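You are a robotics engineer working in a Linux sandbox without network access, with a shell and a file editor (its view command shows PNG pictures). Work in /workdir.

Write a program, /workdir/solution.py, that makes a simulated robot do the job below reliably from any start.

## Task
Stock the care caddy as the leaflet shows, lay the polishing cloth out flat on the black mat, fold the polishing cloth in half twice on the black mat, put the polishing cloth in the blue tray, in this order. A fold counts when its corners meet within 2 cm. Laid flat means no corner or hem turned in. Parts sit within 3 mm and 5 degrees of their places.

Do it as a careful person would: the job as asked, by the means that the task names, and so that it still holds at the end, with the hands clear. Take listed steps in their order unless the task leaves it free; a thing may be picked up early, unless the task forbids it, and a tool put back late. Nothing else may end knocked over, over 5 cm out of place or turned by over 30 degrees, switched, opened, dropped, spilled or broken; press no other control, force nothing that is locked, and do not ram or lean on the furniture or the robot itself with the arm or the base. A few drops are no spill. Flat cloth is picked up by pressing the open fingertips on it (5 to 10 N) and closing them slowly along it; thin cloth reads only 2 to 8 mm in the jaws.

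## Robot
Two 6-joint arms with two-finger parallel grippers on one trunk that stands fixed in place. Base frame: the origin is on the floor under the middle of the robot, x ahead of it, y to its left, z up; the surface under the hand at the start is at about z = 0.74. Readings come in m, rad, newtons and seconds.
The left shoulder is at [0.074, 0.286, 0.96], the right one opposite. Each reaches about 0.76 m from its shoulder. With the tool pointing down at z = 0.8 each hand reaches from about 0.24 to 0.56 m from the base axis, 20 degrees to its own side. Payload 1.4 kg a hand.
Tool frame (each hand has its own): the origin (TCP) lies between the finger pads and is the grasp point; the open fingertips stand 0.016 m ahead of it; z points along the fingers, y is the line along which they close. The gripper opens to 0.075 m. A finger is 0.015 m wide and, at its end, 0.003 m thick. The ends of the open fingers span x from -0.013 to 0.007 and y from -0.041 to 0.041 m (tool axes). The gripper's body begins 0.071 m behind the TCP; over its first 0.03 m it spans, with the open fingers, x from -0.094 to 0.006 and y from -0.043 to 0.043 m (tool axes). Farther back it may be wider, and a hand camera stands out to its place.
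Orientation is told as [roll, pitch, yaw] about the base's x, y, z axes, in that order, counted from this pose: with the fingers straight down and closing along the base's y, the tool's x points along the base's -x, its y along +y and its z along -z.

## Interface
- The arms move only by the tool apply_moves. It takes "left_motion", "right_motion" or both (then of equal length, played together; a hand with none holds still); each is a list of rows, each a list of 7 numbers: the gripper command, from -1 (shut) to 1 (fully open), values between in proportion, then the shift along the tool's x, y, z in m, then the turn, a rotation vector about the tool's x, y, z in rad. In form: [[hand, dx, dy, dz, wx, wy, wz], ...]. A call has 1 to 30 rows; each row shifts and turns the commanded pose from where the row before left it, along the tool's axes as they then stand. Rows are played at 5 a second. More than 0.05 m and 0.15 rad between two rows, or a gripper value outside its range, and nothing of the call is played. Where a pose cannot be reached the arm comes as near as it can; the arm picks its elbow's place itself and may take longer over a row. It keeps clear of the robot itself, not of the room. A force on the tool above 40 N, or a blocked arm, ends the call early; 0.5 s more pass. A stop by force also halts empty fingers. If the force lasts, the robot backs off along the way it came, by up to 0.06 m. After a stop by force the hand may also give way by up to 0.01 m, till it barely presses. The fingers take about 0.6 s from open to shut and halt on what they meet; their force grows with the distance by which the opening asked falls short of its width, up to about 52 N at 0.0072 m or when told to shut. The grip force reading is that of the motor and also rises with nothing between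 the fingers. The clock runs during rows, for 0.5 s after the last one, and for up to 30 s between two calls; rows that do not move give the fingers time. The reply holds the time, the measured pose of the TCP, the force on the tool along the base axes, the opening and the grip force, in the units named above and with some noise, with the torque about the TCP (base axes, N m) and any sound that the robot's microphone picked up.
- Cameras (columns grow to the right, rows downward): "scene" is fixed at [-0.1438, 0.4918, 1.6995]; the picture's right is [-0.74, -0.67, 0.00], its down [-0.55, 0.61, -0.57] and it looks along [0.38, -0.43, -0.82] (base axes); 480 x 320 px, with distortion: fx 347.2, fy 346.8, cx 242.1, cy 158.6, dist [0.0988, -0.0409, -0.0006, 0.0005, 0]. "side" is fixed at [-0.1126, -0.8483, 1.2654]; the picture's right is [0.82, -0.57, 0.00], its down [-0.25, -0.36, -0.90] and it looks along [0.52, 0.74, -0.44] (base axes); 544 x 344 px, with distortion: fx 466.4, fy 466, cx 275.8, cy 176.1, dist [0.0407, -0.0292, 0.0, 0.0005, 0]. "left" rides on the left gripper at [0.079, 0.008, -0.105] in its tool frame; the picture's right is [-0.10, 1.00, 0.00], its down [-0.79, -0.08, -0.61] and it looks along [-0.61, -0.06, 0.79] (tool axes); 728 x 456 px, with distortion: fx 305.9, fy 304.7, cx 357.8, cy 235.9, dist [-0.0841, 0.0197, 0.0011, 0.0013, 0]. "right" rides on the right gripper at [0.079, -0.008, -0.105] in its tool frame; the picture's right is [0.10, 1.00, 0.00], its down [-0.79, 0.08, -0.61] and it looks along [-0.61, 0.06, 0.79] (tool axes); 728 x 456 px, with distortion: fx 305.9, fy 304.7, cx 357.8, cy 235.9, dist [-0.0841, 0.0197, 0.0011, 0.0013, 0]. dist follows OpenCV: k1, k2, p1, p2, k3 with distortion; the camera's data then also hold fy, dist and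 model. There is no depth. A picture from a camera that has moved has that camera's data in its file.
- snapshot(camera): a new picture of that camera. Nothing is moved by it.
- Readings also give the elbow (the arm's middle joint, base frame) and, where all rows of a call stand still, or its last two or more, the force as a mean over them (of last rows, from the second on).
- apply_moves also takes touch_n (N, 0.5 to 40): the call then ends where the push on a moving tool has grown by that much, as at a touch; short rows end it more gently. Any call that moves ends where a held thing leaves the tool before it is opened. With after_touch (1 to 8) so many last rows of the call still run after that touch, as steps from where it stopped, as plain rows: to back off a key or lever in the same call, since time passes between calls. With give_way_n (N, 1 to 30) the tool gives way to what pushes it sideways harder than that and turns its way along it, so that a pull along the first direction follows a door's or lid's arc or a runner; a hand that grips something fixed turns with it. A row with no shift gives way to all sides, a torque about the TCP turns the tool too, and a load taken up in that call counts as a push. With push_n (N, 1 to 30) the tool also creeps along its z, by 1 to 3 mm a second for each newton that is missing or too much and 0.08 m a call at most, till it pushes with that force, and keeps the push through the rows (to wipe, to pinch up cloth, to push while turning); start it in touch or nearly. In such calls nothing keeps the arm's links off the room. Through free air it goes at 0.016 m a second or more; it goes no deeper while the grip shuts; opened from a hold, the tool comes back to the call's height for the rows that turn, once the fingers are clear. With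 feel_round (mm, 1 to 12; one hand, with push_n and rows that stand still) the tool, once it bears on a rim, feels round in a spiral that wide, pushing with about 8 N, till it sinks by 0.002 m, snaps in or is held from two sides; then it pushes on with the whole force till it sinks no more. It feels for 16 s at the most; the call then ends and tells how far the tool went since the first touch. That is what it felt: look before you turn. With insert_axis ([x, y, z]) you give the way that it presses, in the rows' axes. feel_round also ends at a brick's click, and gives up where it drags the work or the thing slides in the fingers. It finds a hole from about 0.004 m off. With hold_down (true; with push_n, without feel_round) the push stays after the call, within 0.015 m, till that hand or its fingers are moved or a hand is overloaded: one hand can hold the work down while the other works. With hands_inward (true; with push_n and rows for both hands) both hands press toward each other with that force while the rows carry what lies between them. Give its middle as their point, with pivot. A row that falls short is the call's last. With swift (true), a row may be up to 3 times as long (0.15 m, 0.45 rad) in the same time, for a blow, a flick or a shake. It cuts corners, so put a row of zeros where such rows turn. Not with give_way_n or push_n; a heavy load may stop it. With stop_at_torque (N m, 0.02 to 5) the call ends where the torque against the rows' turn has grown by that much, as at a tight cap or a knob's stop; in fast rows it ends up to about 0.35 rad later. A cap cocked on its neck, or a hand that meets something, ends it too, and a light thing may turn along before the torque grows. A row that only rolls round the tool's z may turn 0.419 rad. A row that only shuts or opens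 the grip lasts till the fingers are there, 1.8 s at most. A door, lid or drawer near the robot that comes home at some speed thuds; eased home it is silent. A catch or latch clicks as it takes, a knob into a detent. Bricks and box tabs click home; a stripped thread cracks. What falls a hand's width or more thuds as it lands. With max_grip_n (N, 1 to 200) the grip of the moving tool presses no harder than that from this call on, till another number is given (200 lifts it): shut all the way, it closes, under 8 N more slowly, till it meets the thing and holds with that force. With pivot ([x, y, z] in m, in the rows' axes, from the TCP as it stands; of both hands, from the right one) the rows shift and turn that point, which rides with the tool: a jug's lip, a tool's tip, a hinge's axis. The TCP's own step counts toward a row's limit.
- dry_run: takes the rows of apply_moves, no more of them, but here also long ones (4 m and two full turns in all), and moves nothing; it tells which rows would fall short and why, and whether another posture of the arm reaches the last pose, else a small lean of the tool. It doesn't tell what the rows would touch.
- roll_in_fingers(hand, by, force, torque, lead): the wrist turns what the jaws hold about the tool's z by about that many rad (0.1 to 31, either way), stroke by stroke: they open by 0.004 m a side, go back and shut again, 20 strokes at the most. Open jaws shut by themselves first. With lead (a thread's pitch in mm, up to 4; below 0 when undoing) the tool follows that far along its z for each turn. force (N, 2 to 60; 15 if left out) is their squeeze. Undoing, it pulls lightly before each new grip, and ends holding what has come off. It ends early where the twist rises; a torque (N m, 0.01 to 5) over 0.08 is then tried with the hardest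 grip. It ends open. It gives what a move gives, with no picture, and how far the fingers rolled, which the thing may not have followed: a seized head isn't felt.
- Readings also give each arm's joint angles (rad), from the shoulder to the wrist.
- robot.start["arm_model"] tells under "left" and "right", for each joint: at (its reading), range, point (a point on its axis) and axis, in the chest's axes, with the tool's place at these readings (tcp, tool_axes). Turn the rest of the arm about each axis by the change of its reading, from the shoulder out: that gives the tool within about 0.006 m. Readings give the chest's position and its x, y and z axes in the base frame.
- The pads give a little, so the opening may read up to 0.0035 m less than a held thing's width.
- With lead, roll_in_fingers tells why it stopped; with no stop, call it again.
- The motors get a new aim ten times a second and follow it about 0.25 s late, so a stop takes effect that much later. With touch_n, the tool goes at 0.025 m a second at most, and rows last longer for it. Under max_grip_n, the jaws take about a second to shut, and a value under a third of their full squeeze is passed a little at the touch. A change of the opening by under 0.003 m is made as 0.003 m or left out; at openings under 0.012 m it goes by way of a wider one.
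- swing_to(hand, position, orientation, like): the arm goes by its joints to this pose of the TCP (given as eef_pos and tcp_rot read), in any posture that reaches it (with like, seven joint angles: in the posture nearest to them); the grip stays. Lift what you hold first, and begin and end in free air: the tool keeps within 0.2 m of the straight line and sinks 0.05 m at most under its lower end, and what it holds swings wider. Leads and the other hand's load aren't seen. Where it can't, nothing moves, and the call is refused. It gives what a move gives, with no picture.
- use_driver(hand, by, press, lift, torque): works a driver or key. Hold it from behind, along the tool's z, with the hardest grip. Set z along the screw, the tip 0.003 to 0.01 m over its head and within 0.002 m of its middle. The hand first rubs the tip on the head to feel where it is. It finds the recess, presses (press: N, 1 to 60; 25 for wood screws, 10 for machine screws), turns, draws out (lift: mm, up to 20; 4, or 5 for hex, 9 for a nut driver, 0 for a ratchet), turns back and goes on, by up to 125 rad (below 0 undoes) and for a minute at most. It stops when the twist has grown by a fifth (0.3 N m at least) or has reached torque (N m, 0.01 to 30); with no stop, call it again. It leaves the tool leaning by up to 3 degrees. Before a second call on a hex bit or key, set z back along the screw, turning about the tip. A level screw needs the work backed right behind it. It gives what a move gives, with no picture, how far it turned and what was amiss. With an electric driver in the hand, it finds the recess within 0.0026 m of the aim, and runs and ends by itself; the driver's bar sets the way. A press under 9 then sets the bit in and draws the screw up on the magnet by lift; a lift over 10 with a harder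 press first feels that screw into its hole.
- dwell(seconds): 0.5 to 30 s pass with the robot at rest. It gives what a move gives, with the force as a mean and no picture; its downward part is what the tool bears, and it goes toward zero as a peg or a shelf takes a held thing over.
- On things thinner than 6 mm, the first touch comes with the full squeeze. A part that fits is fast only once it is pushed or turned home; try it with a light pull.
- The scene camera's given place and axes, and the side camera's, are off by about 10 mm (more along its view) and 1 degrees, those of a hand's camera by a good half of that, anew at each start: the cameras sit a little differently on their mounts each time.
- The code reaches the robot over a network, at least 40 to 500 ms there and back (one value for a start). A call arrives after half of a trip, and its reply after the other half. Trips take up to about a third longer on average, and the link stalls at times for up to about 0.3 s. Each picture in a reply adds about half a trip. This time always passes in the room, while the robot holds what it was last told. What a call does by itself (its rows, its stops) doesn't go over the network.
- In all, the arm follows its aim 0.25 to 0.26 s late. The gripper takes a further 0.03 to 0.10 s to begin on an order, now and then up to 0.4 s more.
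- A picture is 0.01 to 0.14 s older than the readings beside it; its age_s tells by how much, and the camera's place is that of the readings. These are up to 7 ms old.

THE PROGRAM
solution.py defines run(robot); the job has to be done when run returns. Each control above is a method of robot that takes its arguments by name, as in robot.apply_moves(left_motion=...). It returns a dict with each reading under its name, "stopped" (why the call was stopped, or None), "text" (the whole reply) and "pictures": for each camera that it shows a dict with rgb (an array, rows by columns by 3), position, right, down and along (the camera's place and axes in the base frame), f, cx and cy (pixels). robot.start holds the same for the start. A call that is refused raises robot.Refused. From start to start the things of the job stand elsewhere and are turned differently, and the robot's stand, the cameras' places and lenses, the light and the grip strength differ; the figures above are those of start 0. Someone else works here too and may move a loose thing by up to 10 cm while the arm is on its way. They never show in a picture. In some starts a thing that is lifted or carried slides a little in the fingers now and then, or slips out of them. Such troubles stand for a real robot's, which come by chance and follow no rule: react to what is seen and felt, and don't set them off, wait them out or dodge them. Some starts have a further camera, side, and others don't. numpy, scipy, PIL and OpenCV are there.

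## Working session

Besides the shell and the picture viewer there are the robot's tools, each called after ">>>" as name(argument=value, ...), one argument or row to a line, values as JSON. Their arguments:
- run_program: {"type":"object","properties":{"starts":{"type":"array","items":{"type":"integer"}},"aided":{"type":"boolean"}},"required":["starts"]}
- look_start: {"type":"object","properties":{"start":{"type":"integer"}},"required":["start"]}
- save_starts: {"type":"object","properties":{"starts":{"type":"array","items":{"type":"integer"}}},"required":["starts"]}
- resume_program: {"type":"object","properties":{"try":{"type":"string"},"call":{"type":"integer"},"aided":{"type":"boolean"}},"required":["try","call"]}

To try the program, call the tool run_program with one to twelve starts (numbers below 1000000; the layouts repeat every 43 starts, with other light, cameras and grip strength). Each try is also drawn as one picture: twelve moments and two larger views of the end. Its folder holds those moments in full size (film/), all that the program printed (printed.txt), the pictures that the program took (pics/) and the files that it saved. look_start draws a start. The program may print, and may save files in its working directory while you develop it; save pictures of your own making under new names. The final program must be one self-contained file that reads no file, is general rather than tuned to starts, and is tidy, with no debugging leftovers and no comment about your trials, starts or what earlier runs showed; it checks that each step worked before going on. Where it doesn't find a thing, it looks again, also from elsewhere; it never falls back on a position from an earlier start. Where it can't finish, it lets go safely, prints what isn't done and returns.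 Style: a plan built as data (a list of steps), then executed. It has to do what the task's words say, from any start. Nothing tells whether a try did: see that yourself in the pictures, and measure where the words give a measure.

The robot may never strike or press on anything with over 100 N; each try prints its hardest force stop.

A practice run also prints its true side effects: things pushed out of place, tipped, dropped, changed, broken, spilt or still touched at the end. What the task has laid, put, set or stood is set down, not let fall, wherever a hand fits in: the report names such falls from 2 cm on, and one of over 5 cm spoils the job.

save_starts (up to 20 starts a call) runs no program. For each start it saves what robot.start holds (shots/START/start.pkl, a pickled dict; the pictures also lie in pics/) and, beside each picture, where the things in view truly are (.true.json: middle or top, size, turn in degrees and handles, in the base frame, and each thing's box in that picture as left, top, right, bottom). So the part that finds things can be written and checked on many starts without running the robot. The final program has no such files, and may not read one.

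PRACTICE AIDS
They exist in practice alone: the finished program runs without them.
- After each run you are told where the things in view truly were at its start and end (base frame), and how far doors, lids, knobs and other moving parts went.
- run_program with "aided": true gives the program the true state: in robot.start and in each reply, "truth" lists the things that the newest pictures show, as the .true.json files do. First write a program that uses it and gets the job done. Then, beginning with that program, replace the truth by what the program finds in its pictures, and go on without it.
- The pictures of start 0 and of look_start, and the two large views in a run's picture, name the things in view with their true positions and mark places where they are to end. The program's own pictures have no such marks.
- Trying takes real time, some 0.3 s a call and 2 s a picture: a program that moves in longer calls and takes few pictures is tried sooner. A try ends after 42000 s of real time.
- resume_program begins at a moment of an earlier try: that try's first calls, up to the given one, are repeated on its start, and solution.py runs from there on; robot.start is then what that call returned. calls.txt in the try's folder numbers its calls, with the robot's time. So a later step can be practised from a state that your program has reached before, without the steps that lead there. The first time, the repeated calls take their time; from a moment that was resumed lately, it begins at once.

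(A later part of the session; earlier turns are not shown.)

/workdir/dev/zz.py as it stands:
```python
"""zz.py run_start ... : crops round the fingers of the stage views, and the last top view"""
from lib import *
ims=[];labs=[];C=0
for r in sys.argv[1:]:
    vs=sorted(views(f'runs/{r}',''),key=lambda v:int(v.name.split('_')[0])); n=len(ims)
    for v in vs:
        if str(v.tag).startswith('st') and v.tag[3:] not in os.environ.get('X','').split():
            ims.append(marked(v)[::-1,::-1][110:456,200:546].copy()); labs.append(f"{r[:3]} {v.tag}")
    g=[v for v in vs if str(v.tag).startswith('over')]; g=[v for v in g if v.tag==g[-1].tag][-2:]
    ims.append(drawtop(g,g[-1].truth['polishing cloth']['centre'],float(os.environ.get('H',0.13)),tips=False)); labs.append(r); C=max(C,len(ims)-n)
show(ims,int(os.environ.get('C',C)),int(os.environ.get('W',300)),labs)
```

```bash
cd /workdir && cat runs/130_start5/log.txt | cut -c1-260; cut -c1-200 runs/130_start5/calls.log | tail -32
```

```text
[126 t233.5 r976] STATE Sr open 0.99 area 0.0809 sides [286,286,279,281] fill 0.968 dent 3 yaw -1 off [7,-1] miss [0,3,1,3] blunt [3,4,3,2] true [-13,7,9,-6] z [1,1,1,1]
[126 t233.5 r976]    place by [12,11,0]
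[129 t233.5 r980] ERROR File "solution.py", line 2806, in first_step | File "solution.py", line 2854, in place | File "solution.py", line 1504, in pick
[132 t238.1 r985] STATE Sr open 0.99 area 0.0806 sides [287,285,277,281] fill 0.967 dent 4 yaw -1 off [7,-2] miss [0,4,0,3] blunt [3,4,4,3] true [-13,8,7,-6] z [1,1,1,1]
[135 t243.0 r994]    corners [-3,-3,0] None
[143 t256.3 r1063]    note apply_moves {} {'stopped': 'stopped in row 5 (left hand): the arm was blocked (arm near the other arm); the commanded pose is now the measured one', 'stopped in row 5 (left hand)': 'the arm was blocked (arm near the other arm); the c
[145 t256.3 r1074]    ST hump [-20,-116,1] [264,-152,1] [266,137,1] [-18,104,1] w [367,342] top 22
[146 t258.9 r1084]    note apply_moves {} {'left hand out of reach, approached as far as the arm can': 'row 1 (row 1: the arm would meet the other arm; short by 0.012 m and 0.035 rad)', 'right hand out of reach, approached as far as the arm can': 'row 1 (row 1
[146 t258.9 r1084]    rolls [21, 21]
[150 t273.5 r1140]    tip left [-5,6,3]
[151 t273.5 r1142]    tip right [-2,-10,3]
[157 t280.9 r1160]    ST in [-18,-137,1] [264,-152,2] [266,136,1] [-16,126,1] w [461,463] top 15
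[158 t283.6 r1165]    note apply_moves {} {'stopped': 'stopped in row 1 (left hand): the force on the tool passed its limit at 40 N (the readings are from after the stop); the commanded pose is now the measured one', 'stopped in row 1 (left hand)': 'the force 
[160 t283.6 r1169]    ST shut [-18,-137,1] [264,-152,2] [266,136,1] [-16,126,1] w [379,384] top 15
[163 t288.9 r1182] STATE Fr open 0.96 area 0.0790 sides [285,290,277,270] fill 0.953 dent 4 yaw -0 box [286,290] mat 1 MEET {} z [1,1,1,2]
[163 t288.9 r1182] END
124 233.5 go l tips [304,143,314] aim [2,3,7] F [-1.1,0.2,-1.1] w 74.8 tilt 129 | r tips [303,-271,310] aim [-1,-6,3] F [-0.4,0.2,-0.3] w 74.5 tilt -251 |
127 DRY {'left hand would fall short': 'row 1, 2 (row 1: the arm would meet the other arm; short by 0.015 m and 0.035 rad; another posture of the arm reaches the last pose)'}
128 DRY {'left hand would fall short': 'row 1, 2 (row 1: the arm would meet the other arm; short by 0.015 m and 0.035 rad; another posture of the arm reaches the last pose)'}
129 DRY {'left hand would fall short': 'row 1, 2 (row 1: the arm would meet the other arm; short by 0.015 m and 0.035 rad; another posture of the arm reaches the last pose)'}
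130 238.1 go l tips [305,144,316] aim [1,2,5] F [-1.1,1.7,-1.1] w 74.8 tilt 128 | r tips [303,-273,311] aim [-2,-4,3] F [-0.6,0.6,-1.3] w 74.5 tilt -250 |
133 243.0 go l tips [274,45,68] aim [26,99,248] F [-0.8,0.8,1.1] w 69.9 tilt 12 | r tips [277,-134,69] aim [17,-138,238] F [1.0,-0.3,1.5] w 69.4 tilt -11 |
136 246.5 go l tips [267,42,7] aim [6,1,58] F [-0.1,-0.2,0.4] w 69.9 tilt 10 | r tips [272,-132,8] aim [-2,1,57] F [-0.5,-0.9,0.4] w 69.4 tilt -11 |
137 247.7 trim l tips [271,38,10] aim [-9,6,-7] F [-0.9,0.3,1.1] w 69.9 tilt 7 | r tips [269,-132,7] aim [-2,-1,-3] F [0.8,0.0,0.3] w 69.4 tilt -9 |
138 248.8 trim l tips [267,42,7] aim [2,-6,1] F [1.2,-1.3,-1.3] w 69.9 tilt 14 | r tips [266,-131,10] aim [1,1,-2] F [-1.8,-0.3,0.0] w 69.4 tilt -12 |
139 250.0 trim l tips [269,39,10] aim [-2,3,-1] F [0.8,-0.3,-0.3] w 69.9 tilt 10 | r tips [271,-130,10] aim [-10,-2,2] F [-1.2,-0.7,0.7] w 69.4 tilt -9 |
140 251.6 go l tips [269,39,5] aim [0,-2,7] F [0.6,0.4,3.2] w 69.9 tilt 2 | r tips [271,-130,5] aim [-1,-3,3] F [0.8,-0.6,5.9] w 69.4 tilt -2 |
141 253.0 go l tips [270,38,4] aim [-7,4,-9] F [0.5,0.9,7.7] w 69.9 tilt -3 | r tips [271,-129,5] aim [-6,-7,-9] F [0.5,-1.5,8.0] w 69.4 tilt 1 |
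142 254.3 go l tips [270,38,4] aim [-5,5,-19] F [0.5,2.5,5.9] w 69.7 tilt 1 | r tips [270,-129,5] aim [-7,-6,-13] F [0.1,-1.3,6.2] w 69.4 tilt -3 |
143 256.3 f1 l tips [268,27,6] aim [0,13,-19] F [0.7,-1.1,2.5] w 36.7 tilt -3 | r tips [269,-120,6] aim [-2,-12,-12] F [0.6,0.2,1.4] w 34.2 tilt -0 |
146 258.9 go l tips [267,26,6] aim [1,1,0] F [0.0,-1.4,0.2] w 36.7 tilt -2 | r tips [267,-118,6] aim [1,-1,0] F [0.1,-0.6,-0.8] w 37.1 tilt -1 |
147 263.1 go l tips [268,352,236] aim [-4,-316,-227] F [0.7,0.2,-0.2] w 45.6 tilt -0 | r tips [267,-118,6] aim [0,0,0] F [0.2,-0.1,-0.4] w 37.1 tilt 1 |
148 268.5 go l tips [268,353,236] aim [-3,2,0] F [0.5,-0.3,0.2] w 45.6 tilt -0 | r tips [272,-117,58] aim [4,8,-41] F [0.0,0.4,-1.0] w 46.1 tilt -367 |
149 273.5 go l tips [269,31,55] aim [6,307,188] F [0.9,0.2,0.0] w 45.6 tilt 368 | r tips [272,-116,58] aim [-2,-4,-3] F [0.3,0.8,-0.7] w 46.1 tilt -369 |
152 276.8 go l tips [266,36,13] aim [2,-5,36] F [-1.0,0.4,5.2] w 45.6 tilt 365 | r tips [270,-129,16] aim [2,9,38] F [0.5,-0.5,0.8] w 46.1 tilt -369 |
153 278.0 trim l tips [266,36,13] aim [-3,3,-6] F [-0.6,0.6,2.9] w 45.6 tilt 365 | r tips [268,-129,13] aim [-2,-3,-2] F [-3.7,-3.2,11.7] w 46.1 tilt -373 |
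154 279.1 trim l tips [265,35,13] aim [-2,6,-5] F [-1.8,3.3,4.4] w 45.6 tilt 366 | r tips [268,-129,13] aim [-4,-4,-4] F [-2.6,-2.5,12.5] w 46.1 tilt -373 |
155 280.9 go l tips [269,36,11] aim [-2,-5,0] F [-7.5,4.0,14.2] w 46.1 tilt 297 | r tips [271,-130,10] aim [-7,-4,-2] F [-14.1,-6.8,34.4] w 46.3 tilt -288 |
158 283.6 set_grips l tips [269,35,11] aim [21,-2,-2] F [-8.6,3.7,15.2] w 37.9 tilt 296 | r tips [266,-129,10] aim [27,1,-2] F [-14.3,-7.4,33.7] w 38.4 tilt -266 |
161 288.9 go l tips [306,143,317] aim [-39,-99,-308] F [0.0,0.2,-0.3] w 75.0 tilt 120 | r tips [305,-276,318] aim [-41,131,-309] F [-0.7,-0.8,-1.4] w 75.0 tilt -254 |
```

```bash
cd /workdir && C=4 W=400 H=0.17 ./py dev/zz.py 130_start5
```

```text
(no output)
```

View /workdir/view/a.png

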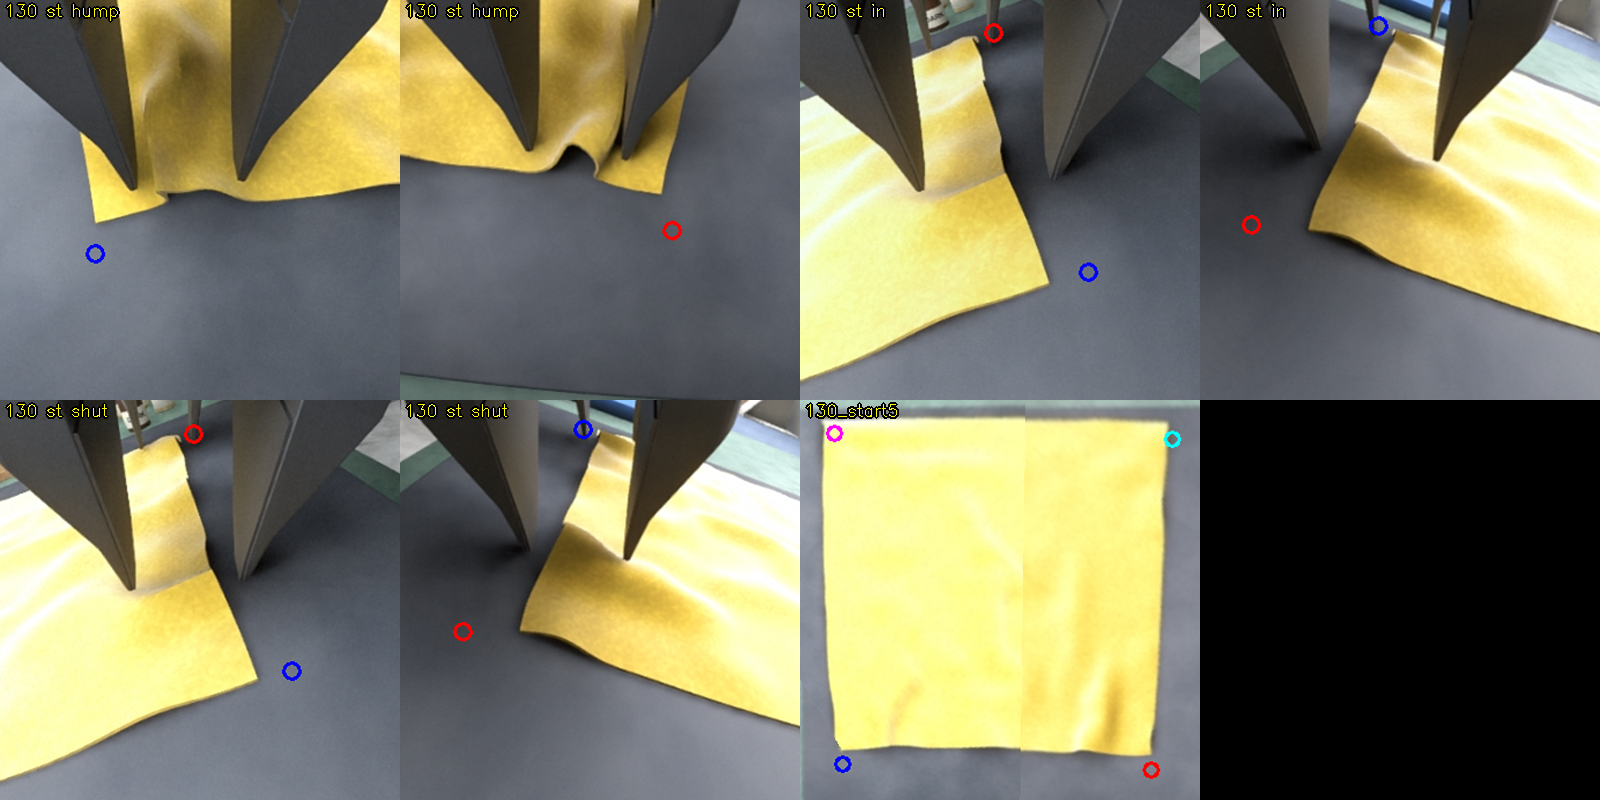

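```bash
cd /workdir; wc -l src/*.py dev/x_q.py dev/x_p.py dev/hooks.py dev/x_dev.py; cat dev/x_q.py; cat dev/resume.txt | tail -8
```

```text
   170 src/a_base.py
   187 src/b_motion.py
   202 src/c_view.py
   213 src/d_landmarks.py
   106 src/e_calibration.py
    87 src/e_room.py
   242 src/f_cell.py
   143 src/g_cloth_sight.py
   251 src/h_cloth_hands.py
   153 src/i_part_sight.py
   425 src/j_stocking.py
   272 src/k_spreading.py
   182 src/l_folding.py
    73 src/m_plan.py
    54 dev/x_q.py
    86 dev/x_p.py
    48 dev/hooks.py
    89 dev/x_dev.py
  2983 total
R = math.radians
def facing(point, inward, turn, roll, lean):
    return with_tips_at(point, rot(np.multiply.outer(-np.asarray(roll), np.cross(UP, inward))) @ tool_axes(heading(inward) + turn, lean))
def watch(h, sides, name, B, o=None):
    t = _STATE['tag']; tag('st ' + name); [h.cell.look(s) for s in sides]; tag(t); k = corners(); o = np.mean([h.cell.tips(s) for s in sides], axis=0) if o is None else o
    k = k[np.argsort(_STATE.setdefault('order', heading(k - k.mean(0))))]
    say('   ST', name, *[I(B @ (p - o)) for p in k], 'w', I([h.hands[s].width*10 for s in SIDES]), 'top', I(TR()['top_z'] - MAT_Z))
def place(h):
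    m = h.middle; goal = np.array([np.clip(0.275, m[0] - 0.177, m[0] - 0.095) + 0.1415, np.clip(0, m[1] - 0.01, m[1] + 0.03), MAT_Z]); q = h.quad
    by = goal - at_height(q.middle, MAT_Z); say('   place by', I(by))
    h.slide(h.pick(h.teams({s: h.strokes(s, at_height(q.middle, MAT_Z) + h.hands[s].sign*0.1*level(q.yaw + math.pi/2), goal + h.hands[s].sign*0.1*level(math.pi/2)) for s in SIDES}), 0.0))
def f1(h, W=70, W2=30, F=8.0, g=53, inset=10, lean=23, depth=13, Wi=46, high=0.6, lead=35, short=17, zend=14, wipe=30, op=16, wing=45, stop=0, zw=4):
    cell, quad = h.cell, h.quad; W, W2, g, inset, depth, Wi, short, zend, wipe, op, wing, zw = [v/1000 for v in (W, W2, g, inset, depth, Wi, short, zend, wipe, op, wing, zw)]; lean = R(lean)
    ahead = level(quad.yaw); left = np.cross(UP, ahead); B = np.array([ahead, left, UP]); _STATE.pop('order', None)
    sg = {s: h.hands[s].sign for s in SIDES}; near = {'left': at_height(quad.corners[3], MAT_Z), 'right': at_height(quad.corners[0], MAT_Z)}
    diag = {s: unit(ahead - sg[s]*left) for s in SIDES}; O = (near['left'] + near['right'])/2
    def hump(s, corner):
        p = corner - sg[s]*g*left + inset*ahead
        return with_tips_at(p, tool_axes(quad.yaw, h.on_table(s, p, [quad.yaw], W)[0]))
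    h.hover({s: hump(s, near[s]) for s in SIDES}, W, 0.07)
    seen = {s: h.close_up(s, near[s], 0.14).corner(near[s], diag[s]) for s in SIDES}; say('   corners', *[None if seen[s] is None else I(B @ (seen[s] - near[s])) for s in SIDES])
    poses = {s: hump(s, near[s] if seen[s] is None else seen[s]) for s in SIDES}
    h.press(poses, F)
    cell.rig.play({s: [(shifted(h.hands[s].goal, -sg[s]*(W - w)/2*left), grip_for(w)) for w in np.linspace(W, W2, 7)[1:]] for s in SIDES}); watch(h, SIDES, 'hump', B, O)
    poses = {s: shifted(poses[s], -sg[s]*(W - W2)/2*left) for s in SIDES}
    cell.move({s: [raised(poses[s], 0.012), raised(poses[s], 0.045)] for s in SIDES}, speed=0.1)
    hem = {s: tips_of(poses[s]) - inset*ahead + sg[s]*0.008*left for s in SIDES}
    def at(s, d, z, roll): return facing(hem[s] + d*ahead + z*UP + (Wi/2 + 0.003)*(np.multiply.outer(np.sin(roll), UP) + np.multiply.outer(np.cos(roll), ahead)), ahead, -sg[s]*math.pi/2, roll, lean)
    rolls = np.radians(np.arange(48, 9, -3)); roll = {s: rolls[np.argmax(cell.room_at(s, at(s, -0.014, 0.003, rolls), Wi) > 0.002)] for s in SIDES}; say('   rolls', [round(math.degrees(r)) for r in roll.values()])
    cell.travel({s: at(s, -0.012, 0.045, roll[s]) for s in SIDES}, dict.fromkeys(SIDES, Wi), rest=1)
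    for s in SIDES:
        guess = hem[s] + sg[s]*wing*left; tip = h.close_up(s, guess, 0.1).outermost(guess, -diag[s], 0.04); say('   tip', s, None if tip is None else I(B @ (tip - guess)))
        if tip is not None: hem[s] = at_height(tip - sg[s]*wing*left, MAT_Z)
    cell.move({s: [at(s, -0.014, 0.03, roll[s]), at(s, -0.012, 0.003, roll[s])] for s in SIDES}, speed=0.12, rest=1); cell.rig.trim(SIDES)
    cell.move({s: at(s, depth, 0.001, roll[s]) for s in SIDES}, speed=0.06, rest=1); watch(h, SIDES, 'in', B, O)
    cell.set_grips(dict.fromkeys(SIDES, -1.0), 6); watch(h, SIDES, 'shut', B, O)
    if stop == 1 or not all(h.holds(s) for s in SIDES): return
    mid = O + 0.1415*ahead + 0.003*UP; L = 0.1415 - 0.018; across = {s: (cell.tips(s) - O) @ left for s in SIDES}; centre = sum(across.values())/2; say('   across', I(list(across.values())))
    def fit(s, p, want):
        rolls = want + np.radians(np.arange(0, 120, 3)); ps = facing(p, ahead, -sg[s]*math.pi/2, rolls, lean)
        i = np.argmax(cell.room_at(s, ps, 0.01) > 0.003); _STATE.setdefault('rolls', []).append(round(math.degrees(rolls[i]))); return ps[i]
    def arc(s, t):
        t = R(t); r = L*(1 - 0.12*math.sin(2*t)**2) if t < math.pi/2 else L; k = min(1, t/R(60))
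        return fit(s, mid + r*(high*math.sin(t)*UP - math.cos(t)*ahead) + ((1 - k)*across[s] + k*(centre + sg[s]*(0.1415 - g - 0.004)))*left, min(roll[s], math.pi/2 - t - R(lead)*math.sin(t)))
    h.carry({s: [arc(s, t) for t in (25, 40, 55)] for s in SIDES}, 0.1); watch(h, SIDES, 'up', B)
    h.carry({s: [arc(s, t) for t in (70, 85, 100, 115, 128)] for s in SIDES}, 0.1); watch(h, SIDES, 'top', B)
    ends = {}
    for s in SIDES:
        guess = O + 0.283*ahead + (centre + sg[s]*(0.1415 - g - 0.004))*left; cloth = h.close_up(s, guess, 0.12); off = cloth.outline[cloth.free] - guess
        edge = off[(np.abs(off @ ahead) < 0.035) & (np.abs(off @ left*sg[s] + 0.02) < 0.04)] @ ahead; say('   far', s, len(edge), I(np.median(edge)) if len(edge) else '')
        end = guess + ((np.median(edge) if len(edge) > 20 else 0) - short - 0.004)*ahead + zend*UP
        ends[s] = fit(s, end + wipe*ahead, -0.5); ends[s] = shifted(ends[s], -wipe*ahead)
    h.carry({s: [arc(s, t) for t in (140, 150)] + [ends[s]] for s in SIDES}, 0.1); watch(h, SIDES, 'placed', B); say('   rolls', _STATE.pop('rolls'))
    cell.set_grips(dict.fromkeys(SIDES, grip_for(op)), 3); cell.shift({s: wipe*ahead + zw*UP for s in SIDES}, speed=0.06); h.lift_off(SIDES)
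123 118_start4 258 look('F');p1(h,-1,W=74,W2=30,inset=8,roll=63,depth=15);look('G')
124 118_start4 258 look('F');p1(h,W=70,W2=30,aside=-16);look('G')
125 118_start4 258 look('F');p1(h,W=70,W2=30,aside=-5,high=0.6,lead=35);look('G')
126 118_start4 258 look('F');p1(h,W=70,W2=30,twist=35,lead=25);look('G')
127 118_start4 258 look('F');p2(h);look('G')
128 118_start4 258 look('F');p2(h,W=48,edge=4,aside=8,high=0.8,zs=10);look('G')
129 118_start4 258 look('F');p3(h);look('F');p3(h,roll=24,Wi=52,depth=8);look('F')
130 118_start5 123 look();place(h);look();f1(h);look('F')
```

```bash
cd /workdir; cat dev/x_p.py; cat dev/x_dev.py; cat dev/hooks.py
```

```text
def page(point, inward, roll, lean=0.0):
    across = np.cross(UP, inward); yaw = heading(across) if across[0] > 0 else heading(-across)
    return with_tips_at(point, rot(np.multiply.outer(-np.asarray(roll), across)) @ tool_axes(yaw, lean))
def watch(h, side, name, B, o=None):
    t = _STATE['tag']; tag('st ' + name); h.cell.look(side); tag(t); k = corners(); o = h.cell.tips(side) if o is None else o
    say('   ST', name, *[f'{i}:' + I(B @ (k[i] - o)) for i in range(4)], 'w', I([h.hands[s].width for s in SIDES]))
def p1(h, e=1, W=70, W2=48, F=10.0, inset=10, roll=60, lean=10, depth=13, Wi=38, aside=0, stop=0, slack=0.12, r2=0.98, wipe=35, zend=14, zin=0.5, high=1.0, twist=0, lead=0, short=17):
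    cell, quad, R = h.cell, h.quad, math.radians; side = 'left' if e > 0 else 'right'; eye = side
    W, W2, inset, depth, Wi, aside = [v/1000 for v in (W, W2, inset, depth, Wi, aside)]; roll, lean = R(roll), R(lean)
    ends = [at_height(quad.corners[i].mean(axis=0), MAT_Z) for i in ([2, 3], [0, 1])][::e]; inward = unit(ends[1] - ends[0]); ahead = level(quad.yaw); B = np.array([ahead, inward, UP])
    point = ends[0] + inset*inward
    pose = with_tips_at(point, tool_axes(heading(inward), h.on_table(side, point, [heading(inward)], W)[0]))
    h.hover({side: pose}, W, 0.09)
    right, left, out = h.reaches(h.close_up(side, quad.middle, 0.2), point, inward); say('   aim', I([right, left, out]))
    point = point + (left - right)/2*np.cross(UP, inward) + (inset - out)*inward + aside*ahead; pose = with_tips_at(point, pose[:3, :3]); hem = point - inset*inward
    h.press({side: pose}, F); z0 = cell.tips(side)[2]
    cell.set_grips({side: grip_for(W2)}, round((W - W2)/0.007)); watch(h, eye, 'hump', B, hem)
    cell.move({side: [raised(pose, 0.012), raised(pose, 0.045)]}, speed=0.1)
    n = math.sin(roll)*UP + math.cos(roll)*inward
    def at(d, z): return page(hem + d*inward + z*UP + (Wi/2 + 0.003)*n, inward, roll, lean)
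    cell.travel({side: at(-0.03, 0.04)}, {side: Wi}); cell.move({side: at(-0.02, zin/1000 + 0.002)}, speed=0.12, rest=1); cell.rig.trim([side])
    watch(h, eye, 'before', B, hem); say('   z0', I(z0 - MAT_Z), 'top', I(TR()['top_z'] - MAT_Z), 'F', h.hands[side].force)
    cell.move({side: at(depth, zin/1000)}, speed=0.06, rest=1); say('   in', I(B @ (cell.tips(side) - tips_of(at(depth, zin/1000)))), 'F', h.hands[side].force)
    pass
    cell.set_grips({side: -1.0}, 6); watch(h, eye, 'shut', B, hem)
    if stop == 1 or not h.holds(side): return
    mid = at_height(hem + 0.139*inward, MAT_Z + 0.005); L = 0.139 - depth
    last = mid + (0.139 - short/1000)*inward + (zend/1000 - 0.005)*UP
    rolls = np.radians(np.arange(-60, 41, 5)); final = rolls[np.argmax(cell.room_at(side, page(last + 0.01*UP, inward, rolls, lean), 0.02) > 0.003)]; say('   final roll', round(math.degrees(final)))
    def arc(t):
        t = R(t); r = L*(1 - slack*math.sin(2*t)**2) if t < math.pi/2 else L*(1 - (1 - r2)*math.sin(t)**0.3)
        p = mid + r*(high*math.sin(t)*UP - math.cos(t)*inward); want = min(roll, math.pi/2 - t - R(lead)*math.sin(t))
        rolls = want + np.radians(np.arange(0, 120, 5)); ps = page(p, inward, rolls, lean) @ nudge([0, 0, 0, 0, 0, -e*R(twist)*math.sin(t)**0.5])
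        i = np.argmax(cell.room_at(side, ps, 0.01) > 0.003); _STATE.setdefault('rolls', []).append(round(math.degrees(rolls[i]))); return ps[i]
    h.carry({side: [arc(t) for t in (20, 35, 50)]}, 0.1); watch(h, eye, 'up', B)
    h.carry({side: [arc(t) for t in (65, 80, 95)]}, 0.1); watch(h, eye, 'top', B)
    h.carry({side: [arc(t) for t in (110, 125, 140, 152)]}, 0.1); watch(h, eye, 'down', B)
    h.carry({side: [arc(163), page(last, inward, final, lean)]}, 0.08); watch(h, eye, 'placed', B); say('   rolls', _STATE.pop('rolls'))
    cell.set_grips({side: grip_for(0.016)}, 3); cell.shift({side: wipe/1000*inward}, speed=0.06); h.lift_off([side])
def p2(h, e=1, side='left', W=42, edge=7, F=10.0, lean=10, aside=0, high=0.6, lead=35, short=17, zend=11, op=44, wipe=70, zs=8, stop=0, slack=0.12, more=()):
    cell, quad, R = h.cell, h.quad, math.radians
    W, edge, aside = [v/1000 for v in (W, edge, aside)]; lean = R(lean)
    ends = [at_height(quad.corners[i].mean(axis=0), MAT_Z) for i in ([2, 3], [0, 1])][::e]; inward = unit(ends[1] - ends[0]); ahead = level(quad.yaw); B = np.array([ahead, inward, UP])
    inset = edge + W/2; point = ends[0] + inset*inward; pose = page(point, inward, 0.0, lean)
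    h.hover({side: pose}, W, 0.09)
    right, left, out = h.reaches(h.close_up(side, quad.middle, 0.2), point, inward); say('   aim', I([right, left, out]))
    point = point + (left - right)/2*np.cross(UP, inward) + (inset - out)*inward + aside*ahead; pose = with_tips_at(point, pose[:3, :3]); hem = point - (inset - 0.005)*inward
    watch(h, side, 'aim', B, hem)
    h.press({side: pose}, F); watch(h, side, 'press', B, hem)
    hand = h.hands[side]; g0 = hand.goal
    cell.rig.play({side: [(shifted(g0, (W - w)/2*inward*0.5), grip_for(w)) for w in np.linspace(W, 0.006, 6)[1:]] + [(shifted(g0, W/4*inward), -1.0)]})
    cell.move({side: raised(shifted(pose, W/4*inward), 0.015)}, {side: -1.0}, speed=0.1, persist=True); watch(h, side, 'shut', B)
    if stop == 1 or not h.holds(side): return
    mid = at_height(hem + 0.139*inward, MAT_Z + 0.005); L = 0.139 - 0.02
    last = mid + (0.139 - short/1000)*inward + (zend/1000 - 0.005)*UP
    def fit(p, want):
        rolls = want + np.radians(np.arange(0, 120, 5)); ps = page(p, inward, rolls, lean)
        i = np.argmax(cell.room_at(side, ps, 0.01) > 0.003); _STATE.setdefault('rolls', []).append(round(math.degrees(rolls[i]))); return ps[i]
    def arc(t):
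        t = R(t); r = L*(1 - slack*math.sin(2*t)**2) if t < math.pi/2 else L
        return fit(mid + r*(high*math.sin(t)*UP - math.cos(t)*inward), min(0, math.pi/2 - t - R(lead))*min(1, (math.pi - t)*1.5))
    h.carry({side: [arc(t) for t in (35, 50, 65, 80, 95)]}, 0.1); watch(h, side, 'top', B)
    h.carry({side: [arc(t) for t in (110, 125, 140, 152, 163)] + [fit(last, 0.0)]}, 0.1); watch(h, side, 'placed', B); say('   rolls', _STATE.pop('rolls'))
    cell.set_grips({side: grip_for(op/1000)}, 5); watch(h, side, 'open', B, last)
    cell.shift({side: (zs - zend)/1000*UP}); cell.shift({side: wipe/1000*inward}, speed=0.05); watch(h, side, 'wiped', B, last); h.lift_off([side])
def p3(h, roll=32, Wi=44, depth=10, keep=0.0, W=70, W2=30, F=10.0, inset=10, aside=-5, zin=0.5, lean=0):
    cell, quad, R = h.cell, h.quad, math.radians; side = 'left'
    W, W2, inset, depth, Wi, aside = [v/1000 for v in (W, W2, inset, depth, Wi, aside)]; roll, lean = R(roll), R(lean)
    ends = [at_height(quad.corners[i].mean(axis=0), MAT_Z) for i in ([2, 3], [0, 1])]; inward = unit(ends[1] - ends[0]); ahead = level(quad.yaw); B = np.array([ahead, inward, UP])
    point = ends[0] + inset*inward
    pose = with_tips_at(point, tool_axes(heading(inward), h.on_table(side, point, [heading(inward)], W)[0]))
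    h.hover({side: pose}, W, 0.09)
    right, left, out = h.reaches(h.close_up(side, quad.middle, 0.2), point, inward); say('   aim', I([right, left, out]))
    point = point + (left - right)/2*np.cross(UP, inward) + (inset - out)*inward + aside*ahead; pose = with_tips_at(point, pose[:3, :3]); hem = point - inset*inward
    h.press({side: pose}, F)
    cell.set_grips({side: grip_for(W2)}, round((W - W2)/0.007))
    cell.move({side: [raised(pose, 0.012), raised(pose, 0.045)]}, speed=0.1)
    n = math.sin(roll)*UP + math.cos(roll)*inward
    def at(d, z): return page(hem + d*inward + z*UP + (Wi/2 + 0.003)*n, inward, roll, lean)
    cell.travel({side: at(-0.03, 0.04)}, {side: Wi}); cell.move({side: at(-0.015, zin/1000 + 0.002)}, speed=0.12, rest=1); cell.rig.trim([side])
    say('   top', I(TR()['top_z'] - MAT_Z))
    cell.move({side: at(depth, zin/1000)}, speed=0.06, rest=1); watch(h, side, 'in', B, hem); say('   in', I(B @ (cell.tips(side) - tips_of(at(depth, zin/1000)))), 'top', I(TR()['top_z'] - MAT_Z))
    g = h.hands[side].goal
    cell.rig.play({side: [(shifted(g, -keep*(Wi - w)/2*n), grip_for(w)) for w in np.linspace(Wi, 0, 7)[1:]]}); watch(h, side, 'shut', B, hem)
    cell.shift({side: 0.035*UP}, persist=True); watch(h, side, 'up', B, hem)
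    cell.shift({side: -0.035*UP - 0.01*inward}, persist=True); cell.set_grips({side: grip_for(0.02)}, 2); cell.shift({side: -0.035*inward}); h.lift_off([side])

I = lambda v: str((np.array(v)*1000).round().astype(int).tolist()).replace(' ', '')
def corners(): return np.array(TR()['own_corners'])
def label(g):
    if not isinstance(g, Grasp) or not TR(): return g if not isinstance(g, Grasp) else '?'
    d = np.linalg.norm((corners() - g.tip)[:, :2], axis=1); return f"{np.argmin(d)}{'' if np.sort(d)[1] > 0.035 else '+'}" if d.min() < 0.022 else '-'
def short_trace(): return ' | '.join(l.strip()[-70:] for l in traceback.format_exc().splitlines() if ('File' in l and 'solution' in l) or 'Error' in l)[-500:]
def state(h, t):
    if h.quad is None: return
    k = corners(); D = np.linalg.norm(k[:, None]-k[None], axis=2); f, q = h.seen, h.quad; more = ''
    if f.area > 0.06 or t[0] != 'S':
        ids = [int(np.argmin(np.linalg.norm(k-p, axis=1))) for p in q.corners]
        more = f"sides {I(q.sides)} fill {q.fill:.3f} dent {I(q.dent)} yaw {math.degrees(q.yaw):.0f} "
        if t[0] == 'S': more += f"off {I((q.middle-h.best_place())[:2])} miss {I(q.missing)} blunt {I(q.blunt)} true {I([(k[i]-p)@w for i, p, w in zip(ids, q.corners, q.inwards)])} z {I(k[ids, 2]-0.744)}"
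        else: more += f"box {I(q.box)} mat {int(h.on_mat())} " + (f"at {I(k - np.r_[k.mean(0)[:2], MAT_Z])} MAX {D.max()*1000:.0f} xy {np.linalg.norm((k[:, None]-k[None])[..., :2], axis=2).max()*1000:.0f}" if D.max() < 0.12 else "MEET " + str({f'{i}{j}': int(D[i, j]*1000) for i in range(4) for j in range(i) if D[i, j] < 0.12}).replace(' ', '').replace("'", '') + f" z {I(k[:, 2] - MAT_Z)}")
        if t[0] == 'T': more += f" tray {I(np.abs(h.in_tray_axes(f.outline)).max(0))} mid {I(h.in_tray_axes(f.middle))} top {TR()['top_z']}"
    say('STATE', t, f"open {TR()['lies_open']} area {f.area:.4f}", more); checkpoint(h.cell, h)
def checkpoint(c, h=None):
    os.makedirs('ck', exist_ok=True)
    st = {k: v for k, v in c.rig.robot.start.items() if k != 'pictures'}
    if not os.path.exists('ck/start.pkl'): pickle.dump(dict(st, pictures={s: c.rig.robot.start['pictures'][s] for s in SIDES}), open('ck/start.pkl', 'wb'))
    more = dict(things={n: (type(t).__name__, t.__dict__) for n, t in c.room.things.items()}, tray=c.tray.place, caddy=c.caddy.place)
    k = _STATE['stocking']; more['loose'] = [p.name for p in k.loose]; more['poses'] = {p.name: v for p, v in k.poses.items()}
    pickle.dump(dict(hands={s: {k: v for k, v in h.__dict__.items() if k != 'arm'} for s, h in c.hands.items()}, errors={s: a.errors for s, a in c.arms.items()},
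                     sightings=pickle.dumps([]), mat=c.mat.place, truth=dict(_STATE['truth']), calls=_STATE['calls'], **more), open(f"ck/{_STATE['calls']}.pkl", 'wb'))
def parts_by_truth(c):
    for p in PARTS:
        if TR(p.name): c.room.things[p.name] = p.post(standing(at_height(TR(p.name)['centre'], TR(p.name)['foot_top_z'][0])))
_KINDS = {'lay the': 'S', 'find the polishing': 'S', 'fold the polishing cloth in half again': 'G', 'fold the': 'F', 'put the': 'T'}
def kind(step): return next((v for k, v in _KINDS.items() if step.name.startswith(k)), None)
def begin(step):
    _STATE['n'] = _STATE.get('n', -1) + (kind(step) is not None); _STATE['label'] = f"{kind(step)}{_STATE['n']}" if kind(step) else ''
    tag(('over ' if step.name.startswith('find the pol') else 'do ') + _STATE['label'] if kind(step) else 'survey' if step.name.startswith('find') else 'stock')
def tag(t): _STATE['tag'] = 'over ' + _STATE['label'] if t == 'over' else t
def after(step):
    if kind(step) and TR(): state(_STATE['cloth'], _STATE['label'])
    elif not kind(step) and _STATE['cell'].caddy is not None: checkpoint(_STATE['cell'])
_WORDS = next((l.split()[1:] for l in open('/workdir/dev/resume.txt') if l.strip() and l.split()[0] == os.path.basename(os.getcwd())[:3]), [])
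def first_step(plan):
    c, h, k = _STATE['cell'], plan[6].actions[0][1].__self__, plan[1].put_down.__self__; _STATE.update(cloth=h, stocking=k)
    if _WORDS == ['cloth']:
        tag('survey'); c.survey(); parts_by_truth(c); return 6
    if not _WORDS: return 0
    d = pickle.load(open(f'/workdir/runs/{_WORDS[0]}/ck/{_WORDS[1]}.pkl', 'rb'))
    for s in SIDES: 'probe' in _WORDS[2] or c.hands[s].__dict__.update(d['hands'][s]); c.arms[s].errors = d['errors'][s]
    c.mat, c.tray, c.caddy = Mat(d['mat']), Tray(d['tray']), Caddy(d['caddy']); _STATE['truth'] = d['truth']; _STATE['calls'] = d['calls']
    for n, (cls, x) in d['things'].items(): t = globals()[cls].__new__(globals()[cls]); t.__dict__.update(x); c.room.things[n] = t
    if 'loose' in d: k.loose = [p for p in PARTS if p.name in d['loose']]; k.poses = {p: d['poses'][p.name] for p in PARTS if p.name in d['poses']}
    def look(t='S'): _STATE['label'] = t + 'r'; tag('over'); h.find_in_tray() if t == 'T' else h.find(); state(h, t + 'r'); tag('do')
    def upto(n): del plan[n:]
    for n in ' '.join(_WORDS[2:]).split(';'):
        try: result = eval(n, dict(globals(), c=c, h=h, k=k, look=look, plan=plan, upto=upto))
        except Exception: say('ERROR', short_trace()); result = None
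    return result if type(result) is int else len(plan)
def probe(h, places):
    c = h.cell; x, y, _ = h.middle
    c.travel({side: c.stance(side, [max(x - 0.06, 0.27), y + hand.sign * 0.21, 1.06], -hand.sign * 0.9) for side, hand in h.hands.items()}, dict.fromkeys(SIDES, OPEN_WIDTH), rest=1)
    class Done(Exception): pass
    def stop(poses, *a): raise Done(str({s: (round(math.degrees(heading(p[:3, 1]))) - 90, round(math.degrees(math.acos(-p[2, 2])))) for s, p in poses.items()}))
    h.hover = stop
    for dx, dy, yaw in places:
        q = h.quad = Quad.__new__(Quad); q.yaw = math.radians(yaw); q.middle = h.best_place() + [dx, dy, 0.003]
        q.corners = q.middle + 0.2 * level(q.yaw + np.radians([-135, -45, 45, 135]))
        try: h.fold_once()
        except Done as e: say('ok', dx, dy, yaw, e)
        except Hindered as e: say('no', dx, dy, yaw)
def spans(h, track, point):
    """true distances from a point to the corners on its right and on its left, upper layer first"""
    k = corners(); o = k - point; inw = track.grasp.inward; aside = o @ np.cross(UP, inw); near = o @ inw < (0.2 if _STATE['label'][0] == 'G' else 0.09)
    return [sorted((round(1000*math.hypot(*o[i, :2])), i) for i in range(4) if near[i] and s*aside[i] > 0) for s in (-1, 1)]
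def brief(x): return ' '.join('/'.join(f'{d}({i})' for d, i in sorted(side, key=lambda t: t[1])) for side in x)
def aimed(h, track, right, left, out):
    if TR(): say('   aim', track.side[0], I([right, left, np.nan_to_num(out)]), 'true from aim', brief(spans(h, track, tips_of(track.poses[0]))))
    _STATE['was'] = _STATE['tag'] if not _STATE['tag'].startswith('st') else _STATE['was']; tag('st ' + _STATE['label'] + track.side[0])
def pinched(h, track, right, left, off):
    tips = h.cell.tips(track.side); tag(_STATE['was']) if track.side == 'right' or _STATE['label'][0] == 'G' else None
    say('   GOT', track.side[0], I([right, left]), f'off {off*1000:.1f} w {h.hands[track.side].width*1000:.1f} tips {((tips - tips_of(track.poses[0])) @ np.cross(UP, track.grasp.inward))*1000:.1f}',
        *(['true', brief(spans(h, track, tips)), 'z', I(corners()[:, 2] - MAT_Z)] if TR() else []))
def stage(h, side, name):
    if not TR(): return
    t = _STATE['tag']; tag('st ' + name); h.cell.look(side); tag(t); k = corners(); o = h.cell.tips(side)
    say('   ST', name, *[f'{i}:' + I(k[i] - o) for i in range(4)], 'w', I([h.hands[s].width for s in SIDES]))
_run = run
def run(robot):
    robot = Spy(robot)
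    if len(_WORDS) > 1: robot.start = pickle.load(open(f'/workdir/runs/{_WORDS[0]}/ck/start.pkl', 'rb'))
    try: _run(robot)
    except Exception: say('CRASH', short_trace())
    say('END')

# ---------------- development hooks ----------------
import pickle, time, os, sys, traceback
np.set_printoptions(precision=3, suppress=True, linewidth=200)
_LOG = open('log.txt', 'w')
_STATE = dict(calls=0, truth={}, t0=time.time(), shots=0, t=0, label='G', was='')
def say(*a):
    print(f"[{_STATE['calls']} t{_STATE['t']} r{time.time()-_STATE['t0']:.0f}]", *a, file=_LOG, flush=True)
def TR(name='polishing cloth'):
    return _STATE['truth'].get(name)
class Spy:
    def __init__(self, robot):
        self._r = robot; self.start = robot.start; self.Refused = robot.Refused
        _STATE['truth'].update({t['name']: t for t in robot.start.get('truth', [])})
    def __getattr__(self, name):
        f = getattr(self._r, name)
        def call(**kw):
            r = f(**kw); _STATE['calls'] += 1; _STATE['t'] = r.get('t', _STATE['t'])
            _STATE['truth'].update({t['name']: t for t in r.get('truth', [])})
            odd = {k: v for k, v in r.items() if k not in ('text', 'truth', 'pictures', 't', 'taken') and not k.startswith(('left_', 'right_', 'chest')) and 'joints allow' not in k and k != 'stops so far' and v is not None}
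            if odd and name != 'dry_run': say('   note', name, {k: v for k, v in kw.items() if 'motion' not in k}, str(odd)[:330])
            if name == 'dry_run' and 'short' in r['text']: print(_STATE['calls'], 'DRY', {k: v for k, v in odd.items()}, file=_CALLS, flush=True)
            return r
        return call
    def __getstate__(self): return dict(start=self.start)
    def __setstate__(self, d): self.__dict__.update(d); self._r = None
_look = Cell.look
def _spy_look(self, side, *a, **k):
    v = _look(self, side, *a, **k); _STATE['shots'] += 1
    os.makedirs('views', exist_ok=True)
    v.name = f"{_STATE['calls']:03d}_{side}"
    d = {k: x for k, x in v.__dict__.items() if k not in ('images', 'hidden', 'rgb')}
    d['png'] = cv2.imencode('.png', v.rgb)[1]; d['hid'] = np.packbits(v.hidden); d['truth'] = dict(_STATE['truth']); d['tag'] = _STATE.get('tag')
    d['tools'] = {s: self.pose(s) for s in SIDES}; d['widths'] = {s: self.hands[s].width for s in SIDES}; d['mat'] = None if self.mat is None else self.mat.place
    pickle.dump(d, open(f'views/{v.name}.pkl', 'wb'))
    return v
Cell.look = _spy_look
def tag(t): _STATE['tag'] = t
_CALLS = open('calls.log', 'w')
_take = Rig.take
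def _spy_take(self, reply):
    r = _take(self, reply); c = _STATE.get('cell')
    if c: print(_STATE['calls'], _STATE['t'], sys._getframe(2).f_code.co_name, *[f"{s[0]} tips {((c.tips(s) - MAT_Z*UP)*1000).round().astype(int).tolist()} aim {((h.aim - h.pose)[:3, 3]*1000).round().astype(int).tolist()} F {h.force.round(1).tolist()} w {h.width*1000:.1f} tilt {c.pose(s)[2, 1]*1000:.0f} |".replace(', ', ',') for s, h in self.hands.items()], file=_CALLS, flush=True)
    return r
Rig.take = _spy_take
_cell = Cell.__init__
def _spy_cell(self, robot): _cell(self, robot); _STATE['cell'] = self
Cell.__init__ = _spy_cell
```

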